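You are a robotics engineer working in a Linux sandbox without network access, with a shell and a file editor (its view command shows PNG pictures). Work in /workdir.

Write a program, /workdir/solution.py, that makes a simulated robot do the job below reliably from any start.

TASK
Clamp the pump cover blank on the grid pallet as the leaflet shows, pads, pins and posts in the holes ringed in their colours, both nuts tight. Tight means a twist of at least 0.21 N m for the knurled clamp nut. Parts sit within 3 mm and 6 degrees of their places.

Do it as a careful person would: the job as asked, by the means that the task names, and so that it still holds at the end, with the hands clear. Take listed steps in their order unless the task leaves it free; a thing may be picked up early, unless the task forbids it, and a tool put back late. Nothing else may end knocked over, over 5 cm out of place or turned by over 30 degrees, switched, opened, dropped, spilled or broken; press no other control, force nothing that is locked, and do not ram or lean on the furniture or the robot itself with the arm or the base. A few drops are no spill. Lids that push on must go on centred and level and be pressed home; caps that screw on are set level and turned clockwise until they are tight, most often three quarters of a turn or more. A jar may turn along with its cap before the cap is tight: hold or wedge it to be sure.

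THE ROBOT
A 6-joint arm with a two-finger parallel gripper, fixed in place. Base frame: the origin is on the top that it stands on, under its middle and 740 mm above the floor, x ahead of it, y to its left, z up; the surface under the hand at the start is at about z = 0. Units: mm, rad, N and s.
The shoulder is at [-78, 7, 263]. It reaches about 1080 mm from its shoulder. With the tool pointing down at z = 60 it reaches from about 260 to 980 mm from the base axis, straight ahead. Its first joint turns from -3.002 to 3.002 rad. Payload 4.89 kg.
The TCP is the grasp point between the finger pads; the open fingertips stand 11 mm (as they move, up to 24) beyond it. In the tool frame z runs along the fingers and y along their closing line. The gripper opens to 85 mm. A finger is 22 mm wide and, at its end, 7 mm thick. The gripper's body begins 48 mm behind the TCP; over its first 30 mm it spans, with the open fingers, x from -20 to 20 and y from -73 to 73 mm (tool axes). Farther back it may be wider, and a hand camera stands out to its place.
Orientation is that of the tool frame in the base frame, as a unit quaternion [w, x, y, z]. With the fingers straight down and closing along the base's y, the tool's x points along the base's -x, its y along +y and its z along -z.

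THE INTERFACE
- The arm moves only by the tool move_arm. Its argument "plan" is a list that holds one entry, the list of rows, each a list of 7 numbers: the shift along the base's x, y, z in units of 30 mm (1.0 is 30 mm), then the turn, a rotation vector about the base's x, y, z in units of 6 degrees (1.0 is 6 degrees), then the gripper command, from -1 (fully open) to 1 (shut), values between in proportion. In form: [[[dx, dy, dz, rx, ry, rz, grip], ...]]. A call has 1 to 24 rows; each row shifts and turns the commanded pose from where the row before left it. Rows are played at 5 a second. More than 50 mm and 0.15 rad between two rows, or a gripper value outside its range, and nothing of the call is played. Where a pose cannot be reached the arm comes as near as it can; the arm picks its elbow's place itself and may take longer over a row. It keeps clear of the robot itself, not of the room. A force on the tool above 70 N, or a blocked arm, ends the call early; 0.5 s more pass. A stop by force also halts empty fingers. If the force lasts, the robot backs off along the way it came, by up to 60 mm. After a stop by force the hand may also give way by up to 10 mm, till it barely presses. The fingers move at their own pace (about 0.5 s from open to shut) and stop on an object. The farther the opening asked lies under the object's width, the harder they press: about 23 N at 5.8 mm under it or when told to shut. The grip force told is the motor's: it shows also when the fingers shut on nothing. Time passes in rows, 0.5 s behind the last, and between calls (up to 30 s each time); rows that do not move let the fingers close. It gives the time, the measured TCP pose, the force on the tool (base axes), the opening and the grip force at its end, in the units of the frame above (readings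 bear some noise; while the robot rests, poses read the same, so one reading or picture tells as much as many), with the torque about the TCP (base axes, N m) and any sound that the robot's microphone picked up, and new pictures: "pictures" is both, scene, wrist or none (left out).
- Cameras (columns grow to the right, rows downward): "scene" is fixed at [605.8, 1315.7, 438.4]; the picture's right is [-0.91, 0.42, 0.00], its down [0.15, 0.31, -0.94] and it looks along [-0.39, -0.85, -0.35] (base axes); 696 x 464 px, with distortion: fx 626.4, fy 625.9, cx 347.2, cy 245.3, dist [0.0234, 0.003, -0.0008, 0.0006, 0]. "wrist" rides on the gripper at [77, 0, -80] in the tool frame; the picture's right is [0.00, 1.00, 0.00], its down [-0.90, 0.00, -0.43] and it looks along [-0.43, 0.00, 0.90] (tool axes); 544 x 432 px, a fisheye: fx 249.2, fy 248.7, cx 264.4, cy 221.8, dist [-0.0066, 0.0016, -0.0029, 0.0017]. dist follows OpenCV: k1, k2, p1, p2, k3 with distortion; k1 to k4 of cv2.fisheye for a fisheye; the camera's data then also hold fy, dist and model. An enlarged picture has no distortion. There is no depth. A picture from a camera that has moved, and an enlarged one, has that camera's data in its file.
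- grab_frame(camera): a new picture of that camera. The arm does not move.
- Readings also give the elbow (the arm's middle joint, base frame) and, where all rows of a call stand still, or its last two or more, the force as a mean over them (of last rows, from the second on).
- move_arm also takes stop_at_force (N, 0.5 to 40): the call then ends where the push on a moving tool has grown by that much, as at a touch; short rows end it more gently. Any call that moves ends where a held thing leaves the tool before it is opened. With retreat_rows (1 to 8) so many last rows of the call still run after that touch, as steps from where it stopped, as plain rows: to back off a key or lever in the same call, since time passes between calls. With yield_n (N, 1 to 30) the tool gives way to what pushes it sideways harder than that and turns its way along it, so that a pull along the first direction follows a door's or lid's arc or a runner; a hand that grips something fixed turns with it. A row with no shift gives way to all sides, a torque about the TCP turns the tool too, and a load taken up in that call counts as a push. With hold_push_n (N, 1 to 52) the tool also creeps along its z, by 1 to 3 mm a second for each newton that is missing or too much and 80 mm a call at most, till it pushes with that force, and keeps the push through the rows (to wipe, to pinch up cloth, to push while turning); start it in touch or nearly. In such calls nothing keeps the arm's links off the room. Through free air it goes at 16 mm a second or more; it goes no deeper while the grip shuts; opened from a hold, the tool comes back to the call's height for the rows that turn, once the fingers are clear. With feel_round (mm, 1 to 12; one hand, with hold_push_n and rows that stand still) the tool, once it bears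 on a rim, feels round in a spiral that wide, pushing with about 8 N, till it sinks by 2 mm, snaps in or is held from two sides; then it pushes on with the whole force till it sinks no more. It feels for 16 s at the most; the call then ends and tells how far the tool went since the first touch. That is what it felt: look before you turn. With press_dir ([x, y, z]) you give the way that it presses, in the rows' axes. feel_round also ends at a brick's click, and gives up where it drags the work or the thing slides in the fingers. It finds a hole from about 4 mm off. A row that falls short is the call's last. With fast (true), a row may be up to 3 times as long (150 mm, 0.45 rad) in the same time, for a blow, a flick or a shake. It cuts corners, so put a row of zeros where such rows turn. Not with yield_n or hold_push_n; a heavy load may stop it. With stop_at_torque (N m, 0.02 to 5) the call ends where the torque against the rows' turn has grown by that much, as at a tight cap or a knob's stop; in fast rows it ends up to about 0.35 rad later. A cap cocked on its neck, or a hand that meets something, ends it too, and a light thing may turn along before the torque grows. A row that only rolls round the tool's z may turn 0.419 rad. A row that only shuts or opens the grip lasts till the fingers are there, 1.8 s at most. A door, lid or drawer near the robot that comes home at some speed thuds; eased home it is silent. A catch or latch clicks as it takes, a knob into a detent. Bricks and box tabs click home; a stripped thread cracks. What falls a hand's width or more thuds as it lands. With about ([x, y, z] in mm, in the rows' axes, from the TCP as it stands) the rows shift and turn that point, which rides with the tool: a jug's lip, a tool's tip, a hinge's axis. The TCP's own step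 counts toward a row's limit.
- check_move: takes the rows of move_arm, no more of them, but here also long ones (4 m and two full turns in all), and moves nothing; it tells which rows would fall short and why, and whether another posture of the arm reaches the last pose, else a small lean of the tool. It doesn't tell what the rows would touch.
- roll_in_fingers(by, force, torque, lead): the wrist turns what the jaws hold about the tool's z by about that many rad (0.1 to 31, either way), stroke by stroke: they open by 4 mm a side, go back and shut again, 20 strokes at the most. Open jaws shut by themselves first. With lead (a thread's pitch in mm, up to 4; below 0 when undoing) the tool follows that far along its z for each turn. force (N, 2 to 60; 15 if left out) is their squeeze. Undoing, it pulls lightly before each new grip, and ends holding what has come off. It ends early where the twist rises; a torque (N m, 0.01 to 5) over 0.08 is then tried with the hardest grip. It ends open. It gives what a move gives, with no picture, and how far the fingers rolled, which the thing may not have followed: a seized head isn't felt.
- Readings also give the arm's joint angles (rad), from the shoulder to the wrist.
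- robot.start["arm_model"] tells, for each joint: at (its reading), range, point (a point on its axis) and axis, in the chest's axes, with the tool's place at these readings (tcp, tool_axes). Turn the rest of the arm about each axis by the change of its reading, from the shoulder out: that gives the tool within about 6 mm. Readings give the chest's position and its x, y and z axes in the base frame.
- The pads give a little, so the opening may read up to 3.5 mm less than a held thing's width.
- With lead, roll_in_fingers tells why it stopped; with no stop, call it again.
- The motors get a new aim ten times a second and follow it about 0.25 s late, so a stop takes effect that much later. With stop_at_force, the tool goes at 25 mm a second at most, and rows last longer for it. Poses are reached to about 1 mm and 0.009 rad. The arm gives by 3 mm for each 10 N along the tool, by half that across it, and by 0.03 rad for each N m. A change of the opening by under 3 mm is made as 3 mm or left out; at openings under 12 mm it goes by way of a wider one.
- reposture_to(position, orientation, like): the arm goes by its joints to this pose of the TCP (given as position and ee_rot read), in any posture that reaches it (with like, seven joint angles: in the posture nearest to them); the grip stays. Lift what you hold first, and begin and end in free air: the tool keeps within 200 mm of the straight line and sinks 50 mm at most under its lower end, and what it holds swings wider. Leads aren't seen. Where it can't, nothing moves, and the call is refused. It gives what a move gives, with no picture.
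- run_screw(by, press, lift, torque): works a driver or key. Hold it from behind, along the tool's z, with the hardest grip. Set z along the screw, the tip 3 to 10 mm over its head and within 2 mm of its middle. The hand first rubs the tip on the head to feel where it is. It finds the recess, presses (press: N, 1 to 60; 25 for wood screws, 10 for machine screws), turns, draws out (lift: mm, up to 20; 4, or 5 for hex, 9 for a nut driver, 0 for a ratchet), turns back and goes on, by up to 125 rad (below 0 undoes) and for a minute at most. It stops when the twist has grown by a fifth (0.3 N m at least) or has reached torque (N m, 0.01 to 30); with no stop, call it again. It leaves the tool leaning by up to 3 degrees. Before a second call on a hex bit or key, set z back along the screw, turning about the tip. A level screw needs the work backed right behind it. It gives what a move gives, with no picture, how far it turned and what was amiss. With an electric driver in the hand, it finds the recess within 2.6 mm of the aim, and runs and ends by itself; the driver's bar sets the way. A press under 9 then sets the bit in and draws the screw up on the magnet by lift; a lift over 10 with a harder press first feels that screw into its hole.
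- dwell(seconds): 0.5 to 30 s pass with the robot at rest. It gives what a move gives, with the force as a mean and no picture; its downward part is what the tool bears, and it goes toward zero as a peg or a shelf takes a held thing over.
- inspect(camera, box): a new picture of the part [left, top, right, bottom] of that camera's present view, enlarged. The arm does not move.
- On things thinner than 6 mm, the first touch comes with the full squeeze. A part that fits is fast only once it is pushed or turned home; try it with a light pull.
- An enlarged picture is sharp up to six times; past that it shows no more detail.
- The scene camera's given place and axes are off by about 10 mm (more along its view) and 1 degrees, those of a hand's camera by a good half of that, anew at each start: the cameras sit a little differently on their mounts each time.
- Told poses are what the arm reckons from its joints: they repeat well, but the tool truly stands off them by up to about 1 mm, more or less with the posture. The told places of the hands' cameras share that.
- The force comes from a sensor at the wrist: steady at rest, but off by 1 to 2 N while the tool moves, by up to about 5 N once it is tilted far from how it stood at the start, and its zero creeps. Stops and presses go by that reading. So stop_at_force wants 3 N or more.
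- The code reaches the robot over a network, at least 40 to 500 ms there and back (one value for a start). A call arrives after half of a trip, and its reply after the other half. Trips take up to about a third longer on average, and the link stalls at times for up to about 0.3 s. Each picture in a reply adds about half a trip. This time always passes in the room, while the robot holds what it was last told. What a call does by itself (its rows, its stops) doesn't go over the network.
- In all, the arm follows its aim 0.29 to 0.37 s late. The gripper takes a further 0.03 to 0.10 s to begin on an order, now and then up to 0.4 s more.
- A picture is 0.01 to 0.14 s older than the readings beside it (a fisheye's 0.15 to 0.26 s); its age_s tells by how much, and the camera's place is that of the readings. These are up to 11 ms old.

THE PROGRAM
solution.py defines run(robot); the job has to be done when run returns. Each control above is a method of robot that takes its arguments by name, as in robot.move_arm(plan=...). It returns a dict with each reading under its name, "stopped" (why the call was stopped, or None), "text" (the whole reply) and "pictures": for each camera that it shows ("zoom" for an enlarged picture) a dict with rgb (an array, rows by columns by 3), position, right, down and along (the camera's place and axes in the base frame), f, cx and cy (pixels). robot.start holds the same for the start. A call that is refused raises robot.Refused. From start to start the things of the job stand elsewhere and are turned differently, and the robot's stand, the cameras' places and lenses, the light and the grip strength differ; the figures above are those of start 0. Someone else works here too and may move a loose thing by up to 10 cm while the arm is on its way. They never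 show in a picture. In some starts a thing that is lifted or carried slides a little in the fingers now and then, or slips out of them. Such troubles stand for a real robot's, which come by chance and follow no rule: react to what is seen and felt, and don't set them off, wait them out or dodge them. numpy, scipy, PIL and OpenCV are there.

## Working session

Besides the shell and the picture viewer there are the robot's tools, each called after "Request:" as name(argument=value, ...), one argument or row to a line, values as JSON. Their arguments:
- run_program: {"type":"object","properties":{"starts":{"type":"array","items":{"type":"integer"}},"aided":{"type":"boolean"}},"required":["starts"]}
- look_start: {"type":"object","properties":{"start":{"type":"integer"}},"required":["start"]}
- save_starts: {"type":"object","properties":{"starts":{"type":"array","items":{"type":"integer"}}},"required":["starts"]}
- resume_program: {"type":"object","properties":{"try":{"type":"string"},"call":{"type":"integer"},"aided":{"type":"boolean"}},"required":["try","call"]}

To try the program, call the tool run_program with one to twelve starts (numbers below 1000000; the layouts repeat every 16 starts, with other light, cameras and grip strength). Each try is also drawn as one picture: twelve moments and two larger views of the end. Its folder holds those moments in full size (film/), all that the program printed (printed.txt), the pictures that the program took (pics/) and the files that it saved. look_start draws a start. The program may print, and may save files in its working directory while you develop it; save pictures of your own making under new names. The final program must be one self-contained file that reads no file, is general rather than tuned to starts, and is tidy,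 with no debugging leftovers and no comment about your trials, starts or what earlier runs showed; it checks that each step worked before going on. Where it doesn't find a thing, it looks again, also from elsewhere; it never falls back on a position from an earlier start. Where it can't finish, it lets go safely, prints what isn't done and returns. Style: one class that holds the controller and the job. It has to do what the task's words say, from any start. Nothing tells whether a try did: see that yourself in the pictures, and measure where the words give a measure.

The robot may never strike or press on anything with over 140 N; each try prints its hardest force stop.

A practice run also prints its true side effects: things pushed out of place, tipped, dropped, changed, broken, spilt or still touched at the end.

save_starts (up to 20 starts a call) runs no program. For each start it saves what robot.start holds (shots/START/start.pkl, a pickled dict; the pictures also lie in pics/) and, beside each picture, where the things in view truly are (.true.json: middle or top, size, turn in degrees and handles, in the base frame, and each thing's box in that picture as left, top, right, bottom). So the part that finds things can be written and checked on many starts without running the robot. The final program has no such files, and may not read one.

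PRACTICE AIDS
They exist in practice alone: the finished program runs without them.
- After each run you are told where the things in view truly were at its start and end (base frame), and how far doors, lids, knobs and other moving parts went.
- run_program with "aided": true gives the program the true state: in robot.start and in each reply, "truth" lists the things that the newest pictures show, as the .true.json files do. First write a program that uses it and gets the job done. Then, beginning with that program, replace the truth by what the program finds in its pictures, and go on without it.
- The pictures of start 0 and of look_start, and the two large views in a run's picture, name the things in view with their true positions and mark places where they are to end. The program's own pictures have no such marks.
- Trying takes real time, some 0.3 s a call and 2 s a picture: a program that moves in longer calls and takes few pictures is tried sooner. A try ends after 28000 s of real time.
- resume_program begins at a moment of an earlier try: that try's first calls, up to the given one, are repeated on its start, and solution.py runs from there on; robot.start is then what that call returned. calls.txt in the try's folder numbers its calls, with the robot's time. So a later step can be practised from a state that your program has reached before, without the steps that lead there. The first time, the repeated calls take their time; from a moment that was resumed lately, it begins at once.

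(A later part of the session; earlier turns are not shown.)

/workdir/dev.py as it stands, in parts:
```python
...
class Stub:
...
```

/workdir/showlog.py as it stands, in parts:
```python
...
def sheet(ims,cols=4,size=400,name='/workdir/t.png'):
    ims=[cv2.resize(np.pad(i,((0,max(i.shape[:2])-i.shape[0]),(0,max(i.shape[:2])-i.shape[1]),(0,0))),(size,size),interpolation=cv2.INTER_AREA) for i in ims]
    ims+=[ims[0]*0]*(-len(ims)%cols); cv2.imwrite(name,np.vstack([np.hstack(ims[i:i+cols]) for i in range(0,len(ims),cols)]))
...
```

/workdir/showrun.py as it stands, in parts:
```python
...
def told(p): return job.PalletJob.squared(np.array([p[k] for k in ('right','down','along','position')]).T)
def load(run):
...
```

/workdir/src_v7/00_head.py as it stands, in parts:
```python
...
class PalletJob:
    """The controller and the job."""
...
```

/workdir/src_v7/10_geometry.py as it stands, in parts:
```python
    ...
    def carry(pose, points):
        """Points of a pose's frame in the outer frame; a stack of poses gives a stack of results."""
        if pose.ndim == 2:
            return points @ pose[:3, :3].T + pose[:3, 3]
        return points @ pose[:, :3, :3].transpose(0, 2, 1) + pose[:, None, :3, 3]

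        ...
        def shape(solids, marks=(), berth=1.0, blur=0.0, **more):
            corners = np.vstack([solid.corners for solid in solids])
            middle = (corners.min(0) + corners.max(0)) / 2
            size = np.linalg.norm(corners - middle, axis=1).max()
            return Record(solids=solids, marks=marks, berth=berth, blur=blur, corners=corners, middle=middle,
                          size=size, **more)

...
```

```bash
cd /workdir && cat src/50_detect.py
```

```text
    # ------------------------------------------------------------------ finding things

    def sample(self, view, points):
        """What a view shows at a grid of points; not a number outside the picture."""
        pixels = self.project(view, points).astype(np.float32)
        return cv2.remap(view.image, pixels, None, cv2.INTER_LINEAR, borderValue=(np.nan,) * 3)

    @staticmethod
    def level_grid(centre, count, cell, height):
        """count by count points round centre at that height."""
        xs, ys = (middle + (np.arange(count) - (count - 1) / 2) * cell for middle in centre[:2])
        return np.dstack([*np.meshgrid(xs, ys), np.full((count, count), height)])

    def edge_map(self, view, centre, count, cell, height):
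        """How clearly edges run which way (as doubled angles), on such a grid."""
        fine = 2 if cell * view.lens["f"] > 1.5 * view.camera[2, 3] else 1
        level = self.sample(view, self.level_grid(centre, count * fine, cell / fine, height))
        dy, dx = np.nan_to_num(np.gradient(level, cell / fine, axis=(0, 1)))
        tensor = np.dstack([(dx * dx - dy * dy).sum(2), (2 * dx * dy).sum(2), (dx * dx + dy * dy).sum(2)])
        tensor = cv2.GaussianBlur(cv2.resize(tensor, (count, count), interpolation=cv2.INTER_AREA), (0, 0), 0.5)
        return (tensor[..., :2] / (tensor[..., 2:] + 0.035 ** 2)).astype(np.float32)

    def propose(self, view, kind, centre, radius, lift=0.0, turns=None):
        """The likeliest poses of an upright thing within radius of centre, with their scores, best first."""
        shape = self.shapes[kind]
        cell = 1.0 if shape.size < 30 else 2.0 if shape.size < 100 else 3.0
        if turns is None:
            turns = [0] if kind in ROUND else np.linspace(0, 2 * np.pi, int(1.4 * shape.size), endpoint=False)
        points, tangents, _ = self.contour(kind, np.eye(4), 1e4 * UP + 1)
        level = abs(points[:, 2] - shape.face) < 0.5
        places, ways = points[level, :2] @ [1, 1j] / cell, np.angle(tangents[level, :2] @ [1, 1j])
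        half, count = int(abs(places).max()) + 2, int(radius / cell)
        field = self.edge_map(view, centre, 2 * (count + half) + 1, cell, lift + shape.face)
        best, best_turn = np.zeros((2, 2 * count + 1, 2 * count + 1), np.float32)
        for turn in turns:
            spots, normals = places * np.exp(1j * turn) + half * (1 + 1j), -np.exp(2j * (ways + turn))
            pattern = np.zeros((2 * half + 1, 2 * half + 1, 2), np.float32)
            cells = spots.imag.round().astype(int), spots.real.round().astype(int)
            np.add.at(pattern, cells, np.c_[normals.real, normals.imag] / len(spots))
            score = cv2.matchTemplate(field, pattern, cv2.TM_CCORR)
            best_turn[score > best] = turn
            best = np.maximum(best, score)
        peaks = np.argwhere((best > 0.3) & (best == cv2.dilate(best, np.ones((11, 11), np.uint8))))
        return [(best[y, x], self.pose((*centre[:2] + cell * (np.array([x, y]) - count), lift), best_turn[y, x] * UP))
                for y, x in sorted(peaks, key=lambda peak: -best[tuple(peak)])]

    def refind_pallet(self, view, radius, lifts=(0,), spread=RESTING):
        """Moves the pallet to the place within radius where the view shows it; False if there is none."""
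        pallet, known = self.pallet, self.pallet.pose
        turns = np.arctan2(known[1, 0], known[0, 0]) + np.arange(-radius // 5, radius // 5 + 1) / 70
        guesses = [guess for lift in lifts for guess in self.propose(view, "pallet", known[:3, 3], radius, lift, turns)]
        best, place = 0.55, known
        for _, guess in sorted(guesses, key=lambda guess: -guess[0])[:3]:
            self.put_pallet(guess)
            match = self.fit(pallet, [view], spread, reaches=(3, 3, 2, 2, 1.5, 1, 0.7))
            if match > best:
                best, place = match, pallet.pose
        self.put_pallet(place)
        return place is not known

    def put_pallet(self, pose):
        """Notes the pallet's pose; the parts that are home go with it."""
        self.pallet.pose = pose
        for thing in self.things:
            if thing.seat is not None:
                thing.pose = pose @ thing.seat

    @staticmethod
    def coloured(kind, tints):
        """Which tints (taken against the table's) have the hue of this kind of part."""
        colour = (tints[..., 1] + 1j * tints[..., 2] + TABLE_COLOUR) * np.exp(-1j * HUES[kind])
        return (abs(colour) > 0.3) & (abs(np.angle(colour)) < 0.6)

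    def has_its_colour(self, view, thing):
        """Whether a part has the colour of its kind; what glare has bleached counts for nothing."""
        inside = np.zeros(view.image.shape[:2], np.uint8)
        for solid in self.shapes[thing.kind].solids:
            pixels = self.project(view, self.carry(thing.pose, solid.corners))
            cv2.fillConvexPoly(inside, cv2.convexHull(pixels.clip(-999, 1999).round().astype(np.int32)), 1)
        around = cv2.dilate(inside, np.ones((61, 61), np.uint8)) > inside
        if not around.any():
            return False
        tints = view.image[cv2.erode(inside, None) > 0] - np.median(view.image[around], axis=0)
        if thing.kind not in HUES:
            return all(self.coloured(kind, tints).sum() <= 0.5 * len(tints) for kind in PEGS)
        own = self.coloured(thing.kind, tints)
        return own.sum() + 0.03 * len(own) >= 0.25 * (own | (tints[:, 0] < 0.5)).sum()

    def sunk(self, thing, other):
        """Whether a good part of a thing would be inside another; a peg's ends may be in a large thing's holes."""
        solids = self.shapes[thing.kind].solids[:None if other.kind in ROUND and thing.kind in ROUND else 1]
        cores = (0.8 * solid.corners + 0.2 * solid.corners.mean(0) for solid in solids)
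        return any((self.distance(other, self.carry(thing.pose, core)) < 0).mean() > 0.15 for core in cores)

    def could_lie(self, part):
        """Whether a part could truly be where it is taken to be: resting on something and inside nothing."""
        points = self.load_points(part.kind, part.pose)
        props = [thing for thing in self.things
                 if thing.kind not in ("stand", "leaflet") and self.distance(thing, points).min() < 6]
        rests = -3 < self.lowest(part) < (np.inf if props else 8)
        return rests and not any(self.sunk(part, other) for other in self.things)

    def doubts(self, thing):
        """How often such a thing has been refuted at its place."""
        return sum(old.kind == thing.kind and np.linalg.norm(old.middle - self.middle(thing)) < 6
                   for old in self.refuted)

    @staticmethod
    def may_oust(kind, other):
        """Whether another thing is a small loose one, which may be no more than a hole in a thing of this kind."""
        return kind not in ROUND and other.kind in ROUND and other.seat is None

    def add(self, thing):
        """Takes a thing into the list unless it would be inside a known one that it may not oust."""
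        def apart(other):
            return not self.sunk(thing, other) and not self.sunk(other, thing)

        if all(apart(other) or self.may_oust(thing.kind, other) for other in self.things):
            self.things = [*filter(apart, self.things), thing]

    def scan(self, view, centre, radius):
        """Adds the things that a view shows upright on the table within radius of centre."""
        found = []
        home = [thing.kind for thing in self.things if thing.seat is not None]
        for kind in (kind for kind in THINGS if home.count(kind) < THINGS[kind]):
            guesses = [(score, self.thing(kind, pose)) for score, pose in self.propose(view, kind, centre, radius)
                       if score > 0.5]
            middles = np.reshape([self.middle(thing) for _, thing in guesses], (-1, 3))
            small = [other for other in self.things if self.may_oust(kind, other)]
            for (score, thing), shown in zip(guesses, self.visible(view, middles, small)):
                if shown and self.has_its_colour(view, thing):
                    match = self.fit(thing, [view], RESTING, reaches=(2.5, 2, 1.2, 0.8))
                    if match > 0.45 and score + match > 1.25:
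                        found.append((match + score / 2 + (self.shapes[kind].size > 30), thing))
        for _, thing in sorted(found, key=lambda entry: -entry[0]):
            if not self.doubts(thing) and self.match(thing, [view]) > 0.45:
                self.add(thing)

    def review(self, view):
        """Strikes from the list the loose parts whose places a view shows to be empty."""
        for part in self.things:
            edges = part.kind in PARTS and part.seat is None and self.edges(view, part, 1.0)
            if edges and edges.share > 0.8:
                known = part.pose
                if self.fit(part, [view], (1.5, 1.5, 0.5, 0.005, 0.005, 0.03)) < 0.35:
                    self.things = [thing for thing in self.things if thing is not part]
                part.pose = known

    def patches(self, view, centre, radius):
        """The kinds and middles of patches in a part's colour and size that no known thing accounts for."""
        points = self.level_grid(centre, radius + 1, 2.0, 4.0)
        plain = [thing for thing in self.things if thing.kind not in (*HUES, "leaflet", "stand")]
        shown = self.visible(view, points.reshape(-1, 3), plain).reshape(points.shape[:2])
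        tints, found = self.sample(view, points), []
        for kind in HUES if shown.any() else ():
            mask = (self.coloured(kind, tints - np.median(tints[shown], axis=0)) & shown).astype(np.uint8)
            for operation, size in (cv2.MORPH_CLOSE, 3), (cv2.MORPH_OPEN, 5):
                mask = cv2.morphologyEx(mask, operation, cv2.getStructuringElement(cv2.MORPH_ELLIPSE, (size, size)))
            count, labels = cv2.connectedComponents(mask)
            spots = (points[labels == label] for label in range(1, count))
            found += [(kind, patch.mean(0)) for patch in spots if 30 < len(patch) < 600]
        return found

    @staticmethod
    def attitudes(kind):
        """Rotation vectors for the ways in which a part may come to lie, but for those that look alike."""
        if kind in ROUND:
            angles = [(heading, pitch, 0) for pitch in range(0, 181, 15)
                      for heading in np.linspace(0, 360, 1 + round(23 * np.sin(np.radians(pitch))), endpoint=False)]
        elif kind == "arm":
            angles = list(product(np.arange(0, 360, 7.5), range(0, 61, 15), range(0, 180, 45)))
        else:
            angles = list(product(range(0, 360, 6), range(0, 76, 15), (0, 15, 30)))
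        return Rotation.from_euler("ZYX", angles, degrees=True).as_rotvec()

    def unexplained(self, view):
        """A view with the edges of all known things blanked out."""
        image = view.image.copy()
        for thing in self.things:
            points = self.contour(thing.kind, thing.pose, view.camera[:3, 3])[0]
            for pixel in self.project(view, points[self.visible(view, points, [thing])]):
                cv2.circle(image, pixel.round().astype(int).tolist(), 3, (np.nan,) * 3, -1)
        return Record(**{**vars(view), "image": image})

    def guess_poses(self, kind, views, point):
        """For each attitude, the pose near a point in which a part's contour suits the views best; best first."""
        shape, count = self.shapes[kind], 128
        cell, heights = 2.0 if shape.size > 50 else 1.5, np.arange(5, 100, 5.0)
        fields = [fft2([self.edge_map(view, point, count, cell, z).view(np.complex64)[..., 0] for z in heights])
                  for view in map(self.unexplained, views)]
        centre, guesses = np.r_[point[:2], 30], []
        for turn in self.attitudes(kind):
            pose, spectra = self.pose(centre, turn) @ self.pose(-shape.middle), 0
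            for view, field in zip(views, fields):
                eye = view.camera[:3, 3]
                points, tangents, _ = self.contour(kind, pose, eye)
                rays = np.array([points, points + 0.1 * tangents]) - eye
                spots, beside = (eye - centre + rays * (centre[2] - eye[2]) / rays[..., 2:]) @ [1, 1j, 0] / cell
                pattern = np.zeros((count, count), np.complex64)
                cells = spots.imag.round().astype(int) % count, spots.real.round().astype(int) % count
                np.add.at(pattern, cells, -np.exp(2j * np.angle(beside - spots)) / len(spots))
                spectra = spectra + field * fft2(pattern).conj()
            low = np.searchsorted(heights, centre[2] - self.lowest(self.thing(kind, pose)) - 3)
            scores = ifft2(spectra[low:]).real
            z, y, x = np.unravel_index(scores.argmax(), scores.shape)
            shift = *cell * (np.array([x, y]) - (count - 1) / 2), heights[low + z] - centre[2]
            guesses.append((scores.max(), self.shifted(pose, shift)))
        return [pose for _, pose in sorted(guesses, key=lambda guess: -guess[0])]

    def settle(self, part):
        """Squares up a part that lies nearly flat or on its side; on the table, one view will then do for it."""
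        shape = self.shapes[part.kind]
        if part.kind in ("arm", "washer") and part.pose[2, 2] < 0:
            part.pose = part.pose @ self.pose(shape.middle, (np.pi, 0, 0)) @ self.pose(-shape.middle)
        up = part.pose[2, :3]
        square = up * (1, 1, 0) if part.kind in ROUND and abs(up[2]) < 0.7 else up * (abs(up) == abs(up).max())
        turn = np.cross(square / np.linalg.norm(square), up)
        if np.linalg.norm(turn) < (0.1 if part.kind in ROUND else 0.04):
            part.pose = part.pose @ self.pose(shape.middle, turn) @ self.pose(-shape.middle)
            foot = min(self.lowest(part), part.pose[2, 3])
            if foot < 3:
                part.pose, part.views = self.shifted(part.pose, -foot * UP), []

    def examine(self, kind, point, likely=()):
        """Looks from three sides for a part that lies anyhow near a point, or in one of the likely poses."""
        point = np.r_[point[:2], 25.0]
        views = [self.look_at(point, 250, 100)]
        for bearing in self.bearing(point) + np.array([2.2, -2.2]):
            views.append(self.look_at(point, 250, 100, slant=0.4, bearing=bearing))
        self.locate(kind, views, [*likely, *self.guess_poses(kind, views, point)[:40]])

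    def locate(self, kind, views, guesses):
        """Adds the part that accounts for most edges in the views, if it matches them and could truly be there."""
        part, found = self.thing(kind, None, views), []

        def try_out(pose):
            part.pose = pose
            match = self.fit(part, views, FREE, reaches=(4, 3, 3, 2, 1.5, 1, 0.7))
            if match < 0.25 or self.doubts(part) > 1 or not self.could_lie(part):
                return
            seen = [edges for edges in (self.edges(view, part, 1.0) for view in views) if edges]
            if sum(edges.share for edges in seen) > 1 and any(self.has_its_colour(view, part) for view in views):
                merit = (match - 0.4) * sum(len(edges.points) for edges in seen)
                found.append(Record(pose=part.pose, match=match, merit=merit))

        for pose in guesses:
            try_out(pose)
        for count in 3, 1:
            for entry in sorted(found, key=lambda entry: -entry.match)[:count]:
                for pose in self.look_alikes(self.thing(kind, entry.pose)):
                    try_out(pose)
        best = max(found, key=lambda entry: entry.merit, default=None)
        if best and best.match > 0.55:
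            part.pose = best.pose
            self.settle(part)
            self.add(part)

    def spot_pallet(self, view):
        """Looks for the pallet in a wide view, either way round."""
        centre = view.tool[:3, 3]
        found = []
        for _, guess in self.propose(view, "pallet", centre, 450)[:3]:
            for turn in 0, np.pi:
                pallet = self.thing("pallet", guess @ self.pose(turn=turn * UP))
                match = self.fit(pallet, [view], (10, 10, 8, 1e-4, 1e-4, 0.2), reaches=(6, 4, 4, 3, 2, 2))
                found.append((match, pallet))
        match, pallet = max(found, key=lambda entry: entry[0], default=(0, None))
        return pallet if match > 0.5 else None

    def spot_leaflet(self, views):
        """Notes the leaflet, whose board stands behind the pallet, where wide views show it best."""
        corners = np.array([(-210, -96.5, 0), (210, -96.5, 0), (210, 38.5, 265), (-210, 38.5, 265)])
        sides = np.roll(corners, -1, axis=0) - corners
        points = (corners + sides * np.linspace(0.03, 0.97, 12)[:, None, None]).reshape(-1, 3)
        inward = np.tile(np.roll(sides / np.linalg.norm(sides, axis=1, keepdims=True), -1, axis=0), (12, 1))
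        flat = self.shifted(self.pallet.pose, -self.pallet.pose[2, 3] * UP)
        best = np.array([0.0, 330.0, 0.0])
        for view in views:
            self.place_view(view)
        for spans, counts, depth in ((220, 130, 0.35), (37, 33, 21), 8), ((14, 10, 0.04), (9, 11, 9), 3):
            places = best + np.array(list(product(*(np.linspace(-a, a, n) for a, n in zip(spans, counts)))))
            poses = np.tile(np.eye(4), (len(places), 1, 1))
            poses[:, :3, :3] = Rotation.from_rotvec(places[:, 2:] * UP).as_matrix()
            poses[:, :2, 3] = places[:, :2]
            scores = np.zeros(len(poses))
            for view, batch in product(views, self.batches(poses)):
                inner, outer = (self.sample(view, self.carry(flat @ poses[batch], points + side * depth * inward))
                                for side in (1, -1))
                scores[batch] += np.nan_to_num(np.tanh(3 * (inner - outer)[..., 0])).mean(1)
            best = places[scores.argmax()]
        pose = flat @ poses[scores.argmax()] @ self.pose(turn=np.pi / 2 * UP) @ self.pose(turn=(np.pi / 2, 0, 0))
        if scores.max() > 0.25 * len(views):
            self.things = [thing for thing in self.things if thing.kind != "leaflet"] + [self.thing("leaflet", pose)]

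    @staticmethod
    def bearing(point):
        """The direction in which a point lies from the shoulder."""
        return np.arctan2(point[1] - SHOULDER[1], point[0] - SHOULDER[0])

    def find_pallet(self):
        """Looks over the table from high up, further and further round, till the pallet shows."""
        self.move(self.shifted(self.tool, max(0.0, 340 - self.tool[2, 3]) * UP))
        ahead = self.bearing(self.tool[:3, 3])
        for swing in 0, 0.3, -0.3, 0.6, -0.6:
            bearing = np.clip(ahead + swing, -1.4, 1.8)
            self.travel([self.hand_down(SHOULDER + (450 * np.cos(bearing), 450 * np.sin(bearing), 120), bearing)])
            self.pallet = self.spot_pallet(self.wide_view())
            if self.pallet:
                self.things.append(self.pallet)
                return
        raise RuntimeError("the pallet is not to be seen")

    def view_leaflet(self):
        """Takes wide views of the room behind the pallet."""
        views = []
        for along, turn in (0, 0), (60, 0.4), (-60, -0.4):
            self.travel([self.pallet.pose @ self.hand_down((along, back, 470), turn + spin - np.pi / 2)
                         for back in (150, 100) for spin in (0, 0.3, -0.3)])
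            views.append(self.wide_view())
        return views

    def measure_pallet(self):
        """Views the pallet from all round, which fixes both its place and the camera's."""
        deck = self.carry(self.pallet.pose, DECK * UP)
        bearing = self.bearing(deck)
        views = [self.look_at(deck, distance, 135, slant, bearing + aside, bearing + turn, (*ray, 1))
                 for distance, slant, aside, turn, ray in PALLET_VIEWS]
        self.calibrate(views, lifts=range(-20, 21, 4))
        self.calibrate(views)

    def table_spots(self, spacing):
        """A grid of spots round the pallet at which a part can lie."""
        grid = product(np.arange(-560, 561, spacing), np.arange(-280, 361, spacing), [8.0])
        spots = self.carry(self.pallet.pose, np.array(list(grid)))
        reach = np.linalg.norm((spots - SHOULDER)[:, :2], axis=1)
        usable = (reach > 120) & (reach < 930)
        for thing in self.things:
            if thing.kind in ("stand", "leaflet"):
                usable &= (self.distance(thing, spots) > 10) & (self.distance(thing, spots + (0, 0, 70)) > -30)
        return spots[usable]

    def missing(self, wanted):
        """The kinds of which fewer things are known than there must be."""
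        return [kind for kind in wanted if sum(thing.kind == kind for thing in self.things) < THINGS[kind]]

    def search(self, wanted, centre, reach=np.inf, slant=0.0):
        """Searches the table outward from centre till all things of the wanted kinds are known."""
        spots, ring = self.table_spots(40), 35 * np.array([(1, 0, 0), (0, 1, 0), (-1, 0, 0), (0, -1, 0)])
        unseen, examined = spots[np.linalg.norm(spots - centre, axis=1) < reach], {kind: [] for kind in HUES}
        while self.missing(wanted) and len(unseen) > 3:
            urgency = np.exp(-np.linalg.norm(unseen - centre, axis=1) / 250)
            target = spots[((np.linalg.norm(spots[:, None] - unseen, axis=2) < 150) @ urgency).argmax()]
            seen = np.linalg.norm(unseen - target, axis=1) < 150
            try:
                view = self.look_at(target, 400, 200, slant)
                seen |= np.all([self.visible(view, unseen + aside) for aside in ring], axis=0)
                if self.lost:
                    self.review(view)
                self.scan(view, target, 240)
                for kind, point in self.patches(view, target, 220):
                    if kind in self.missing(wanted) and all(np.linalg.norm(point - old) > 15 for old in examined[kind]):
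                        examined[kind].append(point)
                        self.examine(kind, point)
            except RuntimeError as trouble:
                print(f"Cannot look at {target[:2].round()}: {trouble}.")
            unseen = unseen[~seen]

    def search_under_plate(self, centre, reach):
        """Looks at a slant under the rim of the robot's plate, where no view from above reaches."""
        plate = self.shapes["stand"].solids[0]
        away = np.linalg.norm(plate.points - centre[:2], axis=1)
        for i in np.argsort(away):
            spot, inward = np.r_[plate.points[i] - 25 * plate.normals[i], 8], -plate.normals[i]
            if self.missing(PARTS) and away[i] < reach and spot[0] > -50:
                try:
                    self.scan(self.look_at(spot, 260, 110, 1.1, np.arctan2(inward[1], inward[0])), spot, 110)
                except RuntimeError as trouble:
                    print(f"Cannot look at {spot[:2].round()}: {trouble}.")

    def find_again(self, centre):
        """Looks for the parts that have gone astray: ever further round, first from high up and then closely.

        The last round looks at a slant, and gives what a close view has refuted another chance.
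        """
        spots = self.table_spots(80)
        spots = spots[np.argsort(np.linalg.norm(spots - centre, axis=1))]
        for reach, slant, close in (220, 0, spots[:9]), (np.inf, 0, spots[9:30]), (np.inf, 0.4, []):
            if slant and self.missing(PARTS):
                self.refuted = []
            self.search(PARTS, centre, reach, slant)
            self.search_under_plate(centre, reach)
            for spot in close:
                try:
                    for kind in self.missing(PARTS):
                        self.examine(kind, spot)
                except RuntimeError as trouble:
                    print(f"Cannot look at {spot[:2].round()}: {trouble}.")
```

```bash
cd /workdir && cat src/70_job.py && cat src/30_camera.py
```

```text
    # ------------------------------------------------------------------ the job

    def seats(self):
        """The leaflet's steps: each part with its pose in the pallet's frame."""
        steps = []
        for kind, part in PARTS.items():
            places = {"blank": [(0, 0, 0)], "arm": [(STUDS[0] - 6, 0, 0), (STUDS[1] + 6, 0, np.pi)]}.get(kind)
            if kind in PEGS:
                places = [(i * PITCH, j * PITCH, 0) for i, j in RINGS[kind]]
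            for x, y, turn in places or [(x, 0, 0) for x in STUDS]:
                steps.append((kind, self.pose((x, y, part.seat), turn * UP)))
        return steps

    def survey(self):
        """Finds the pallet, the leaflet and the parts; it begins afresh if the pallet cannot be measured."""
        for _ in range(3):
            try:
                self.find_pallet()
                views = self.view_leaflet()
                self.spot_leaflet(views)
                self.measure_pallet()
                self.spot_leaflet(views)
                break
            except self.mishaps as trouble:
                print(f"Setback in the survey: {trouble}.")
                self.things = [thing for thing in self.things if thing is not self.pallet]
                self.camera_fix, self.joint_errors = np.eye(4), np.zeros(6)
        else:
            raise RuntimeError("the pallet could not be measured")
        for slant in 0, 0.4:
            self.search(THINGS, self.pallet.pose[:3, 3], slant=slant)

    def fetch(self, kind, seat):
        """Takes up a part, by way of the table where the first grip will not do for its seat."""
        for _ in range(5):
            if self.pick(kind, seat):
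                return self.held
            self.set_aside()
        raise RuntimeError(f"no grip on the {kind} suits its seat")

    def mount(self, kind, seat):
        """Puts a part in its seat and checks that it is there; a nut is also turned tight."""
        on_stud = [thing for thing in self.things if thing.kind == kind == "nut" and self.over(thing, seat) < 4]
        if on_stud:
            part = on_stud[0]
            self.retighten(part)
        else:
            part = self.fetch(kind, seat)
            self.lower_onto(seat)
            if kind == "nut":
                self.screw_on()
            self.let_go(UP)
        if not self.shows_in(part, seat):
            self.forget(part)
            raise RuntimeError(f"the {kind} does not show in its seat")
        part.seat, part.views = seat, []

    def over(self, part, seat):
        """How far aside from a seat a part is."""
        return np.linalg.norm((part.pose - self.pallet.pose @ seat)[:2, 3])

    def recover(self, kind, seat):
        """After a mishap: puts down what is still held, frees the hand, and finds what has gone astray."""
        self.put_down()
        centre = self.middle(self.lost or self.pallet) * (1, 1, 0)
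        if self.lost and self.missing([kind]) and self.distance(self.pallet, centre[None])[0] < 25:
            self.examine_seat(kind, seat, centre)
        self.find_again(centre)
        self.lost = None

    def take_step(self, kind, seat):
        """Gets one part into its seat, trying afresh after each mishap."""
        for thing in self.things:
            if thing.seat is seat:
                thing.seat = None
        for attempt in range(12):
            try:
                if attempt:
                    self.recover(kind, seat)
                if not any(thing.seat is seat for thing in self.things):
                    self.mount(kind, seat)
                return
            except self.mishaps as trouble:
                print(f"Setback with the {kind}: {trouble}.")
        raise RuntimeError(f"the {kind} could not be mounted")

    def withdraw(self):
        """Puts down what is still held and takes the hand clear."""
        try:
            self.put_down()
            self.travel([self.shifted(self.tool, rise * UP) for rise in (120, 60)]
                        + [self.tool @ self.pose(-100 * UP)])
        except self.mishaps as trouble:
            print(f"The hand stays where it is: {trouble}.")

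    def run(self):
        """Takes the leaflet's steps, then tries both nuts once more, since each clamp may have eased the other."""
        steps = self.seats()
        steps += steps[-2:]
        try:
            self.survey()
            while steps:
                self.take_step(*steps[0])
                steps.pop(0)
            print("The blank is clamped and both nuts are tight.")
        except self.mishaps as trouble:
            undone = [kind for kind, _ in steps[:-2]] + ["the last tightening of the nuts"]
            print(f"Stopped: {trouble}. Not done: {', '.join(undone)}.")
        self.withdraw()
    # ------------------------------------------------------------------ taking pictures

    @staticmethod
    def squared(pose):
        """The nearest pose with truly square axes."""
        u, _, v = np.linalg.svd(pose[:3, :3])
        return np.vstack([np.c_[u @ v, pose[:3, 3]], [0, 0, 0, 1]])

    def make_view(self, picture):
        """A picture with its camera's data, as log brightness and two log colour ratios.

        The camera's told place is steadier than a reading, so the tool's pose is taken from it.
        """
        told = self.squared(np.array([picture[key] for key in ("right", "down", "along", "position")]).T)
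        self.mounts.append(np.linalg.inv(self.measured) @ told)
        self.camera_mount = self.squared(np.mean(self.mounts, axis=0))
        logs = np.log(cv2.GaussianBlur(picture["rgb"].astype(np.float32), (0, 0), 0.8) + 12)
        image = np.dstack([logs.mean(2), logs[..., 0] - logs[..., 1], logs[..., 1] - logs[..., 2]])
        view = Record(image=image, lens=picture, told=told, mount=self.camera_mount, opening=self.reading["width"])
        self.place_view(view)
        self.put_tool(view.tool)
        return view

    def place_view(self, view):
        """Works out where the tool and the camera truly stood for a view."""
        view.tool = self.true_pose(view.told @ np.linalg.inv(view.mount))
        view.camera = view.tool @ view.mount @ self.camera_fix

    def project(self, view, points):
        """The pixels at which points appear in a view."""
        local = self.carry(np.linalg.inv(view.camera), points)
        lens = view.lens
        if lens.get("model") == "fisheye":
            aside = np.hypot(local[..., :1], local[..., 1:2]).clip(1e-9)
            angle = np.arctan2(aside, local[..., 2:]).clip(max=1.4)
            scale = angle * np.polyval([*lens["dist"][3::-1], 1], angle ** 2) / aside
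        else:
            scale = 1 / local[..., 2:].clip(1e-3)
        return local[..., :2] * scale * [lens["f"], lens.get("fy", lens["f"])] + [lens["cx"], lens["cy"]]

    def hand_solids(self, opening):
        tip, half = self.fingertip(opening), opening / 2
        solids = [self.block((-25, 25), (-half - 30, half + 30), (-200, -45), spacing=50)]
        for side in -1, 1:
            solids.append(self.block((-11, 11), sorted((side * half, side * (half + 12))), (-60, tip), spacing=9))
            solids.append(self.block((-20, 20), sorted((side * (half + 2), side * (half + 30))), (-60, tip - 38),
                                     spacing=20))
        return solids

    def visible(self, view, points, ignore=()):
        """Which points lie in the picture with neither the hand nor a known thing in front of them."""
        pixels, eye = self.project(view, points), view.camera[:3, 3]
        shown = ((pixels > 4) & (pixels < np.array(view.image.shape[1::-1]) - 5)).all(1)
        screens = [(view.tool, self.hand_solids(view.opening), 0)]
        screens += [(thing.pose, self.shapes[thing.kind].solids, self.shapes[thing.kind].blur)
                    for thing in self.things if not any(thing is other for other in ignore)]
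        for pose, solids, blur in screens:
            inverse = np.linalg.inv(pose)
            shown[shown] = ~self.hidden(solids, self.carry(inverse, points[shown]), self.carry(inverse, eye), blur)
        return shown

    def wide_view(self):
        return self.make_view(self.robot.grab_frame(camera="wrist")["pictures"]["wrist"])

    def close_view(self, point, radius):
        """An enlarged picture of what lies within radius of a point."""
        lens = self.robot.start["pictures"]["wrist"]
        whole = Record(camera=self.tool @ self.camera_mount @ self.camera_fix, lens=lens)
        size = np.array(lens["rgb"].shape[1::-1])
        half = lens["f"] * np.arctan(radius / np.linalg.norm(point - whole.camera[:3, 3]))
        half = int(np.clip(half, 46, 150))
        left, top = (self.project(whole, point) - half).clip(0, size - 2 * half).astype(int).tolist()
        box = [left, top, left + 2 * half, top + 2 * half]
        return self.make_view(self.robot.inspect(camera="wrist", box=box)["pictures"]["zoom"])

    def look_at(self, point, distance, radius, slant=0.0, bearing=None, yaw=None, ray=(-0.1, 0, 1)):
        """Brings the camera to that distance from a point and takes a close view of it.

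        It looks as nearly as it can at the given slant from straight down, toward the given bearing,
        and with the tool at the given yaw. ray is the line of sight in the tool's axes.
        """
        yaws = np.arange(12) * np.pi / 6
        leans = [(0.0, 0.0)] + list(product((0.2, 0.4, 0.6, 0.8, 1.1), yaws))
        tools, costs = [], []
        for lean, toward in leans:
            tilt = self.pose(turn=lean * np.array([np.sin(toward), -np.cos(toward), 0]))
            cost = 10 * abs(lean - slant) + (0 if bearing is None else 4 * (1 - np.cos(toward - bearing)))
            for spin in yaws:
                tools.append(tilt @ self.hand_down((0, 0, 0), spin))
                costs.append(cost + (0 if yaw is None else 6 * (1 - np.cos(spin - yaw))))
        tools = np.array(tools)
        sight = self.camera_mount[:3, 3] + distance * np.divide(ray, np.linalg.norm(ray))
        tools[:, :3, 3] = point - tools[:, :3, :3] @ sight
        eyes = (tools @ self.camera_mount)[:, :3, 3]
        usable = self.room(tools, self.reading["width"], floor=FLOOR) > 15
        for thing in self.things:
            if thing.kind in ("stand", "leaflet"):
                inverse = np.linalg.inv(thing.pose)
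                solids = self.shapes[thing.kind].solids
                usable &= ~self.hidden(solids, self.carry(inverse, eyes), self.carry(inverse, point))
        order = np.argsort(costs + 0.5 * self.effort(tools))
        self.travel(tools[order[usable[order]]])
        return self.close_view(point, radius)
```

View /workdir/runs/043_start4008/pics/000_scene.png

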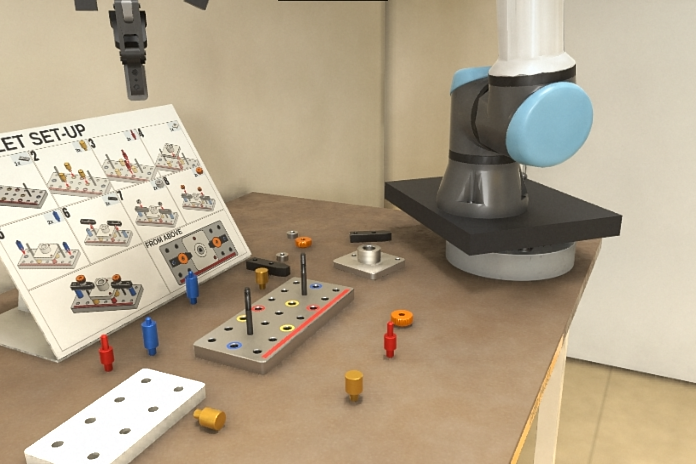

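```bash
cd /workdir && cat t_w5.py; cat showrun.py; cat tracer.py; head -120 runs/043_start4008/calls.txt | cut -c1-160
```

```text
from showrun import *
import job_v6
ims=[]
for mod in job_v6,job:
    j=mod.PalletJob(Stub(0)); out=[]
    for i in 421,452:
        pic=json.load(open(f'runs/042_start3023/pics/{i}_zoom.json')); pic['rgb']=cv2.imread(f'runs/042_start3023/pics/{i}_zoom.png')[...,::-1]
        j.mounts=[j.camera_mount]*3000; j.measured=told(pic)@np.linalg.inv(j.camera_mount); v=j.make_view(pic)
        c=v.camera; d=c[:3,:3]@[(268-pic['cx'])/pic['f'],(292-pic['cy'])/pic['f'],1]; top=c[:3,3]+d*(75.7-c[2,3])/d[2]
        best=(0,None)
        for k in -6,-3,0,3,6:
            w=j.thing('washer',j.pose(top+k*d-9.7*UP)); j.things=[w]; m=j.fit(w,[v],(5,5,3,.005,.005,.02),reaches=(3,2,2,1,.7)); best=max(best,(m,w.pose),key=lambda x:x[0])
        w.pose=best[1]; p=j.thing('pallet',j.pose(w.pose[:3,3]-66*UP,np.radians(-135)*UP)@j.pose((70,0,0))); j.things=[w,p]
        out.append((round(j.fit(w,[v],(1,1,.5,.005,.005,.02),reaches=(2,1.5,1,.7)),2),w.pose[:3,3].round(1).tolist()))
    print(mod.__name__,out)
import sys; from dev import *
from showlog import draw, sheet
def told(p): return job.PalletJob.squared(np.array([p[k] for k in ('right','down','along','position')]).T)
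def load(run):
    import glob
    d=glob.glob(f'/workdir/runs/{run}')[0]; log=pickle.load(open(d+'/log.pkl','rb')); j=job.PalletJob(Stub(0))
    j.mounts=[np.linalg.inv(e.get('measured',e['tool']))@told(e['pic']) for e in log]*3
    def at(i):
        j.held=None; j.measured=log[i].get('measured',log[i]['tool'])
        e=log[i]; j.tool=e['tool']; j.reading=dict(width=e['opening']); j.camera_fix=e['fix']; j.joint_errors=e.get('dq',np.zeros(6)); v=j.make_view(e['pic']); v.truth=e['truth']
        j.things=[j.thing(k,p) for k,p,_,_ in e['things']]; j.held=None
        for t,x in zip(j.things,e['things']):
            if t.kind=='pallet': j.pallet=t
            if x[3]: j.held=t
        for t,x in zip(j.things,e['things']):
            if x[2]: t.seat=np.linalg.inv(j.pallet.pose)@t.pose
        return v
    return j,at,log
if __name__=='__main__':
    j,at,log=load(sys.argv[1]); ims=[]
    for i in eval(sys.argv[2]):
        v=at(i); im=draw(j,v,[t for t in j.things if t.kind not in('stand','leaflet') and (len(sys.argv)<4 or t.kind in sys.argv[3])]); cv2.putText(im,str(i),(5,25),0,0.8,(0,255,255),2); ims.append(im)
    sheet(ims,cols=min(3,len(ims)),size=500)
"""dev: traced job"""
from dev import *
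import traceback
np.set_printoptions(precision=2,suppress=True,linewidth=200)
class Traced(job.PalletJob):
    def __init__(s,robot):
        s.f=open('trace.txt','w',buffering=1); s.depth=0; s.log=[]; s.t0=time.time()
        super().__init__(Spy(robot))
    def say(s,*a): print(f"[{s.robot.calls:4d} {s.reading['time']:6.0f}s {time.time()-s.t0:4.0f}r]"+'  '*s.depth,*a,file=s.f)
    def err(s,t):
        T=[x for x in (s.robot.truth or []) if NAMES.get(x['name'])==t.kind]
        if not T or t.pose is None: return ''
        m=s.middle(t); x=min(T,key=lambda x:np.linalg.norm(np.array(x['centre'])-m))
        return f"err {m-np.array(x['centre'])} tilt {x.get('tilt')}"
    def make_view(s,picture):
        v=super().make_view(picture)
        s.log.append(dict(pic=picture,tool=s.tool,measured=s.measured,opening=s.reading['width'],tag=s.robot.calls,fix=s.camera_fix,dq=s.joint_errors,truth=s.robot.truth,things=[(t.kind,t.pose,t.seat is not None,t is s.held) for t in s.things]))
        return v
    def fit(s,thing,views,*a,**k):
        b=thing.pose; m=super().fit(thing,views,*a,**k)
        if s.inside in('shows_in','check_pallet'):
            s.say(f'fit {thing.kind} pic{len(s.log)-1} m={m:.2f} moved',thing.pose[:3,3]-b[:3,3],np.degrees(s.turn_between(b,thing.pose)),s.err(thing))
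        return m
    def touch(s,pose,force):
        r=super().touch(pose,force); s.say('touch',r,'left',s.tool[:3,3]-pose[:3,3],'F',s.reading['contact_force'],'w',s.reading['width'],(s.reading['stopped'] or '')[:70].split(':')[-1].replace(' the force on the tool changed by as much as was ask','')); return r
    def feel_round(s):
        b=s.tool; super().feel_round(); s.say('feel',s.tool[:3,3]-b[:3,3],s.reading['stopped'] or '')
    def check_grip(s,v,**k):
        g=s.held.grip; old,s.inside=s.inside,None; r=super().check_grip(v,**k); s.inside=old
        s.say('SLID' if r else 'grip',(s.held.grip-g)[:3,3],np.degrees(s.turn_between(g,s.held.grip)),s.err(s.held)); return r
    def note(s,r):
        super().note(r)
        if False or hasattr(s,'robot') and ('rolled' in r['text'] or (r.get('stopped') and 'as much as was asked' not in r['stopped'] and 'it sank' not in r['stopped'])): s.say('TEXT',s.tool[:3,3],r['width'],[l[:250] for l in r['text'].split('\n') if 'roll' in l or 'stop' in l or 'sound' in l])
        return r
    def set_opening(s,o):
        super().set_opening(o)
        if o==0 and s.held: s.say('shut w',s.reading['width'],'lean',np.degrees(np.arccos(min(1,-s.tool[2,2]))).round(),'at',s.tool[:3,3],'griplean',np.degrees(np.arccos(np.clip(-s.held.grip[2,2],-1,1))).round())
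    def add(s,t):
        super().add(t)
        if s.things[-1] is t: s.say('add',t.kind,s.middle(t),'tilt %.0f'%np.degrees(np.arccos(t.pose[2,2].clip(-1,1))),'m%.2f'%s.match(t,t.views),f'pic{len(s.log)-1}',s.err(t))
    drops={}; sab=None; throw=0
    def lower_onto(s,seat):
        if s.drops.get(s.held.kind):
            s.drops[s.held.kind]-=1; s.sab=int(s.rng.random()<0.25)
        old,s.inside=s.inside,'lower_onto'
        try: return super().lower_onto(seat)
        except Exception as e:
            s.say('!!',repr(e)[:200]); e.told=1; raise
        finally: s.sab=None; s.inside=old
    def play(s,rows,**o):
        if s.sab is None or o: return super().play(rows,**o)
        if s.sab: s.sab-=1; return super().play(rows)
        s.sab=None; n=int(s.rng.integers(max(1,len(rows)*5//10),len(rows))); g=max(-1,1-2*(s.held.width+7)/85)
        if s.rng.random()<s.throw:
            t=s.tool[:3,1]*s.rng.choice([-1,1]) if s.rng.random()<0.6 else s.tool[:3,0]*s.rng.choice([-1,1])
            super().play(rows[:max(1,len(rows)//3)]); rows=[s.row((0,0,6),t*0.14)]*int(s.rng.integers(3,7)); n=len(rows); rows+=[s.row()]*3
        rows=rows[:n]+[r[:6]+[g] for r in rows[n:n+2]]; rows+=[s.row()[:6]+[g]]*2; k=len(rows)-24
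        if k>0: super().play(rows[:k]); rows=rows[k:]
        super().play(rows); super().play([s.row()]*10)
        s.robot.grab_frame(camera='scene'); inv=np.linalg.inv(s.pallet.pose)
        s.say('DROP',s.held.kind,s.carry(inv,s.middle(s.held)).round(),[(s.carry(inv,np.array(t['centre'])).round().tolist(),t['tilt']) for t in s.robot.truth or [] if NAMES.get(t['name'])==s.held.kind])
        return True
    inside=None
    quick=False
    def seats(s): return [x for x in super().seats() if not(s.quick and x[0]=='nut')]
    def go(s,f=None):
        try: (f or s.run)()
        except BaseException: traceback.print_exc(file=s.f); raise
        finally:
            s.say('end'); pickle.dump(s.log,open('log.pkl','wb'))
def wrap(name,quiet=False):
    f=getattr(job.PalletJob,name)
    def g(s,*a,**k):
        if not quiet: s.say(name,*[x if isinstance(x,str) else getattr(x,'kind','') for x in a]); s.depth+=1
        old,s.inside=s.inside,name
        try:
            r=f(s,*a,**k)
            if name=='look_again': s.say('again',a[0].kind,f'pic{len(s.log)-1}','tilt %.0f'%np.degrees(np.arccos(a[0].pose[2,2].clip(-1,1))),s.err(a[0]))
            if name=='tighten': s.say('z',s.tool[:3,3],[l[:200] for l in s.reading['text'].split('\n') if 'roll' in l or 'stop' in l])
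            return r
        except Exception as e:
            if not getattr(e,'told',0): s.say('!!',name,repr(e)[:300]); e.told=1
            raise
        finally:
            s.inside=old
            if not quiet: s.depth-=1
    setattr(Traced,name,g)
for n in 'search_under_plate find_pallet view_leaflet drag_clear measure_pallet search find_again examine examine_seat mount set_aside recover tighten retighten'.split(): wrap(n)
for n in 'look_again shows_in check_pallet scan pick'.split(): wrap(n,True)

def resumed(robot,run,idx):
    """a Traced job with the state of a logged picture"""
    from showrun import told
    log=pickle.load(open(f'/workdir/runs/{run}/log.pkl','rb')); e=log[idx]
    class R:
        Refused=robot.Refused
        start=robot.move_arm(plan=[[[0,0,0,0,0,0,max(-1,1-2*e['opening']/85)]]],pictures='wrist')
        def __getattr__(s,n): return getattr(robot,n)
    t=Traced(R()); t.mounts=[np.linalg.inv(x['measured'])@told(x['pic']) for x in log[:idx]]
    t.camera_fix=e['fix']; t.joint_errors=e['dq']; t.opening=e['opening']; t.wide_view()
    t.things=[t.thing(k,p) for k,p,_,_ in e['things']]
    t.pallet=[x for x in t.things if x.kind=='pallet'][0]; steps=t.seats()
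    for x,y in zip(t.things,e['things']):
        if y[2]: x.seat=min((s for k,s in steps if k==x.kind),key=lambda s:t.over(x,s))
    return t,steps
1 1.2 s move_arm
2 1.3 s check_move
3 4.0 s move_arm
4 4.1 s grab_frame
5 8.9 s check_move
6 14.4 s move_arm
7 15.9 s move_arm
8 16.0 s grab_frame
9 16.7 s check_move
10 22.2 s move_arm
11 27.7 s move_arm
12 30.8 s move_arm
13 30.9 s grab_frame
14 31.1 s check_move
15 36.5 s move_arm
16 42.0 s move_arm
17 44.1 s move_arm
18 44.2 s grab_frame
19 45.8 s check_move
20 51.3 s move_arm
21 56.4 s move_arm
22 56.5 s inspect
23 56.7 s check_move
24 59.8 s move_arm
25 59.9 s inspect
26 60.2 s check_move
27 63.3 s move_arm
28 63.4 s inspect
29 63.6 s check_move
30 67.3 s move_arm
31 67.4 s inspect
32 67.6 s check_move
33 71.5 s move_arm
34 71.6 s inspect
35 71.8 s check_move
36 76.0 s move_arm
37 76.1 s inspect
38 76.3 s check_move
39 79.2 s move_arm
40 79.3 s inspect
41 79.5 s check_move
42 82.2 s move_arm
43 82.3 s inspect
44 82.7 s check_move
45 85.8 s move_arm
46 85.9 s inspect
47 86.1 s check_move
48 89.6 s move_arm
49 89.7 s inspect
50 89.9 s check_move
51 93.0 s move_arm
52 93.1 s inspect
53 93.3 s check_move
54 97.6 s move_arm
55 97.7 s inspect
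56 127.8 s check_move
57 131.3 s move_arm
58 131.4 s inspect
59 138.8 s check_move
60 142.7 s move_arm
61 142.8 s inspect
62 143.0 s check_move
63 145.7 s move_arm
64 145.8 s inspect
65 146.0 s check_move
66 148.9 s move_arm
67 149.0 s inspect
68 166.3 s check_move
69 171.8 s move_arm
70 173.7 s move_arm
71 173.8 s inspect
72 179.7 s check_move
73 185.2 s move_arm
74 187.7 s move_arm
75 187.9 s inspect
76 193.9 s check_move
77 194.0 s check_move
78 194.1 s check_move
79 194.2 s check_move
80 194.3 s check_move
81 194.4 s check_move
82 194.5 s check_move
83 200.0 s move_arm
84 200.9 s move_arm
85 201.0 s inspect
86 206.9 s check_move
87 212.4 s move_arm
88 214.4 s move_arm
89 214.4 s inspect
90 220.5 s check_move
91 226.0 s move_arm
92 227.3 s move_arm
93 227.4 s inspect
94 234.1 s check_move
95 239.6 s move_arm
96 244.2 s move_arm
97 244.3 s inspect
98 249.8 s check_move
99 253.2 s move_arm
100 253.3 s inspect
101 253.5 s check_move
102 255.6 s move_arm
103 255.7 s inspect
104 255.9 s check_move
105 258.0 s move_arm
106 258.1 s inspect
107 288.2 s check_move
108 292.9 s move_arm
109 293.0 s inspect
110 296.3 s check_move
111 301.8 s move_arm
112 303.9 s move_arm
113 304.0 s inspect
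114 307.9 s check_move
115 313.4 s move_arm
116 314.6 s move_arm
117 314.6 s inspect
118 318.6 s check_move
119 324.1 s move_arm
120 327.2 s move_arm
```

```bash
cd /workdir && cat > t_u1.py <<'EOF'
from showrun import *
import glob
j=job.PalletJob(Stub(0)); P=np.array([565,332,10.])
ims=[]
for f in sorted(glob.glob('runs/043_start4008/pics/*_zoom.json'),key=lambda f:int(f.split('/')[-1].split('_')[0])):
    pic=json.load(open(f)); i=int(f.split('/')[-1].split('_')[0])
    if i>260: break
    c=told(pic); l=j.carry(np.linalg.inv(c),P); px=l[:2]/l[2]*pic['f']+[pic['cx'],pic['cy']]
    im=cv2.imread(f[:-5]+'.png')
    if 0<px[0]<im.shape[1] and 0<px[1]<im.shape[0]:
        print(i,px.round(),c[:3,3].round(),im.shape)
        cv2.putText(im,str(i),(5,25),0,0.8,(0,255,255),2); ims.append(im)
sheet(ims[:9],cols=3,size=480)
EOF
python3 t_u1.py; cat dev.py | head -60
```

```text
40 [464. 383.] [383.  51. 212.] (544, 544, 3)
47 [373. 529.] [422.  10. 237.] (544, 544, 3)
51 [386. 525.] [341.  58. 232.] (544, 544, 3)
68 [ 87. 388.] [416.  30. 212.] (544, 544, 3)
72 [ 10. 339.] [477. 103. 406.] (544, 544, 3)
76 [294. 326.] [590. 333. 274.] (544, 544, 3)
79 [296. 310.] [668. 273. 245.] (544, 544, 3)
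83 [283. 328.] [591. 429. 255.] (544, 544, 3)
93 [437. 284.] [697. 338. 407.] (544, 544, 3)
114 [ 55. 398.] [380. 472. 407.] (544, 544, 3)
155 [273. 426.] [544. 401. 389.] (544, 544, 3)
165 [450. 250.] [539. 308. 375.] (544, 544, 3)
197 [18. 18.] [657. 115. 362.] (544, 544, 3)
253 [106.  14.] [477. 144. 406.] (544, 544, 3)
256 [295. 186.] [519. 271. 407.] (544, 544, 3)
"""dev helpers: offline robot stub, truth, recording"""
import pickle,numpy as np,cv2,json,os,time
from types import SimpleNamespace as Record
import job
from job import UP
NAMES={'rest pad':'pad','locating pin':'pin','heel post':'post','pump cover blank':'blank','clamp arm':'arm','thick washer':'washer','knurled clamp nut':'nut','grid pallet':'pallet','pallet leaflet':'leaflet'}
LAY=pickle.load(open('/workdir/layouts.pkl','rb'))
P=job.PalletJob.pose
def thing(t):
    k=NAMES.get(t['name'],'holder'); a=np.radians(t['yaw']); c=np.array(t['centre'],float)
    if k=='leaflet': T=P([c[0],c[1],0],a*UP)@P(turn=np.pi/2*UP)@P(turn=(np.pi/2,0,0))
    elif k=='pallet': T=P([c[0],c[1],0],a*UP)@P((0,3,0))
    elif k=='arm': T=P([c[0],c[1],0],(a+np.pi)*UP)
    else: T=P([c[0],c[1],0],a*UP)
    return Record(kind=k,pose=T,views=[],seat=None,truth=t)
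def truth(layout):
    out=[]
    for t in LAY[layout].values():
        x=thing(t)
        if not any(o.kind==x.kind and np.linalg.norm(o.pose[:3,3]-x.pose[:3,3])<15 for o in out): out.append(x)
    if not any(o.kind=='holder' for o in out):
        out.append(Record(kind='holder',pose=[o for o in out if o.kind=='pallet'][0].pose@P((-260,25,0)),views=[],seat=None,truth={}))
    return out
class Stub:
    Refused=KeyError
    def __init__(s,n=0): s.start=pickle.load(open(f'/workdir/shots/{n}/start.pkl','rb'))
    def check_move(s,plan): return {'text':'every row is in reach'}
def startno():
    return int(os.path.basename(os.getcwd()).split('start')[1].split('_')[0])
class Spy:
    """wraps the robot and records pictures with truth"""
    def __init__(s,robot):
        s.r=robot; s.start=robot.start; s.Refused=robot.Refused; s.truth=robot.start.get('truth'); s.calls=0
    def __getattr__(s,name):
        f=getattr(s.r,name)
        def call(**k):
            out=f(**k); s.calls+=1
            if out.get('truth') is not None: s.truth=out['truth']
            return out
        return call
```

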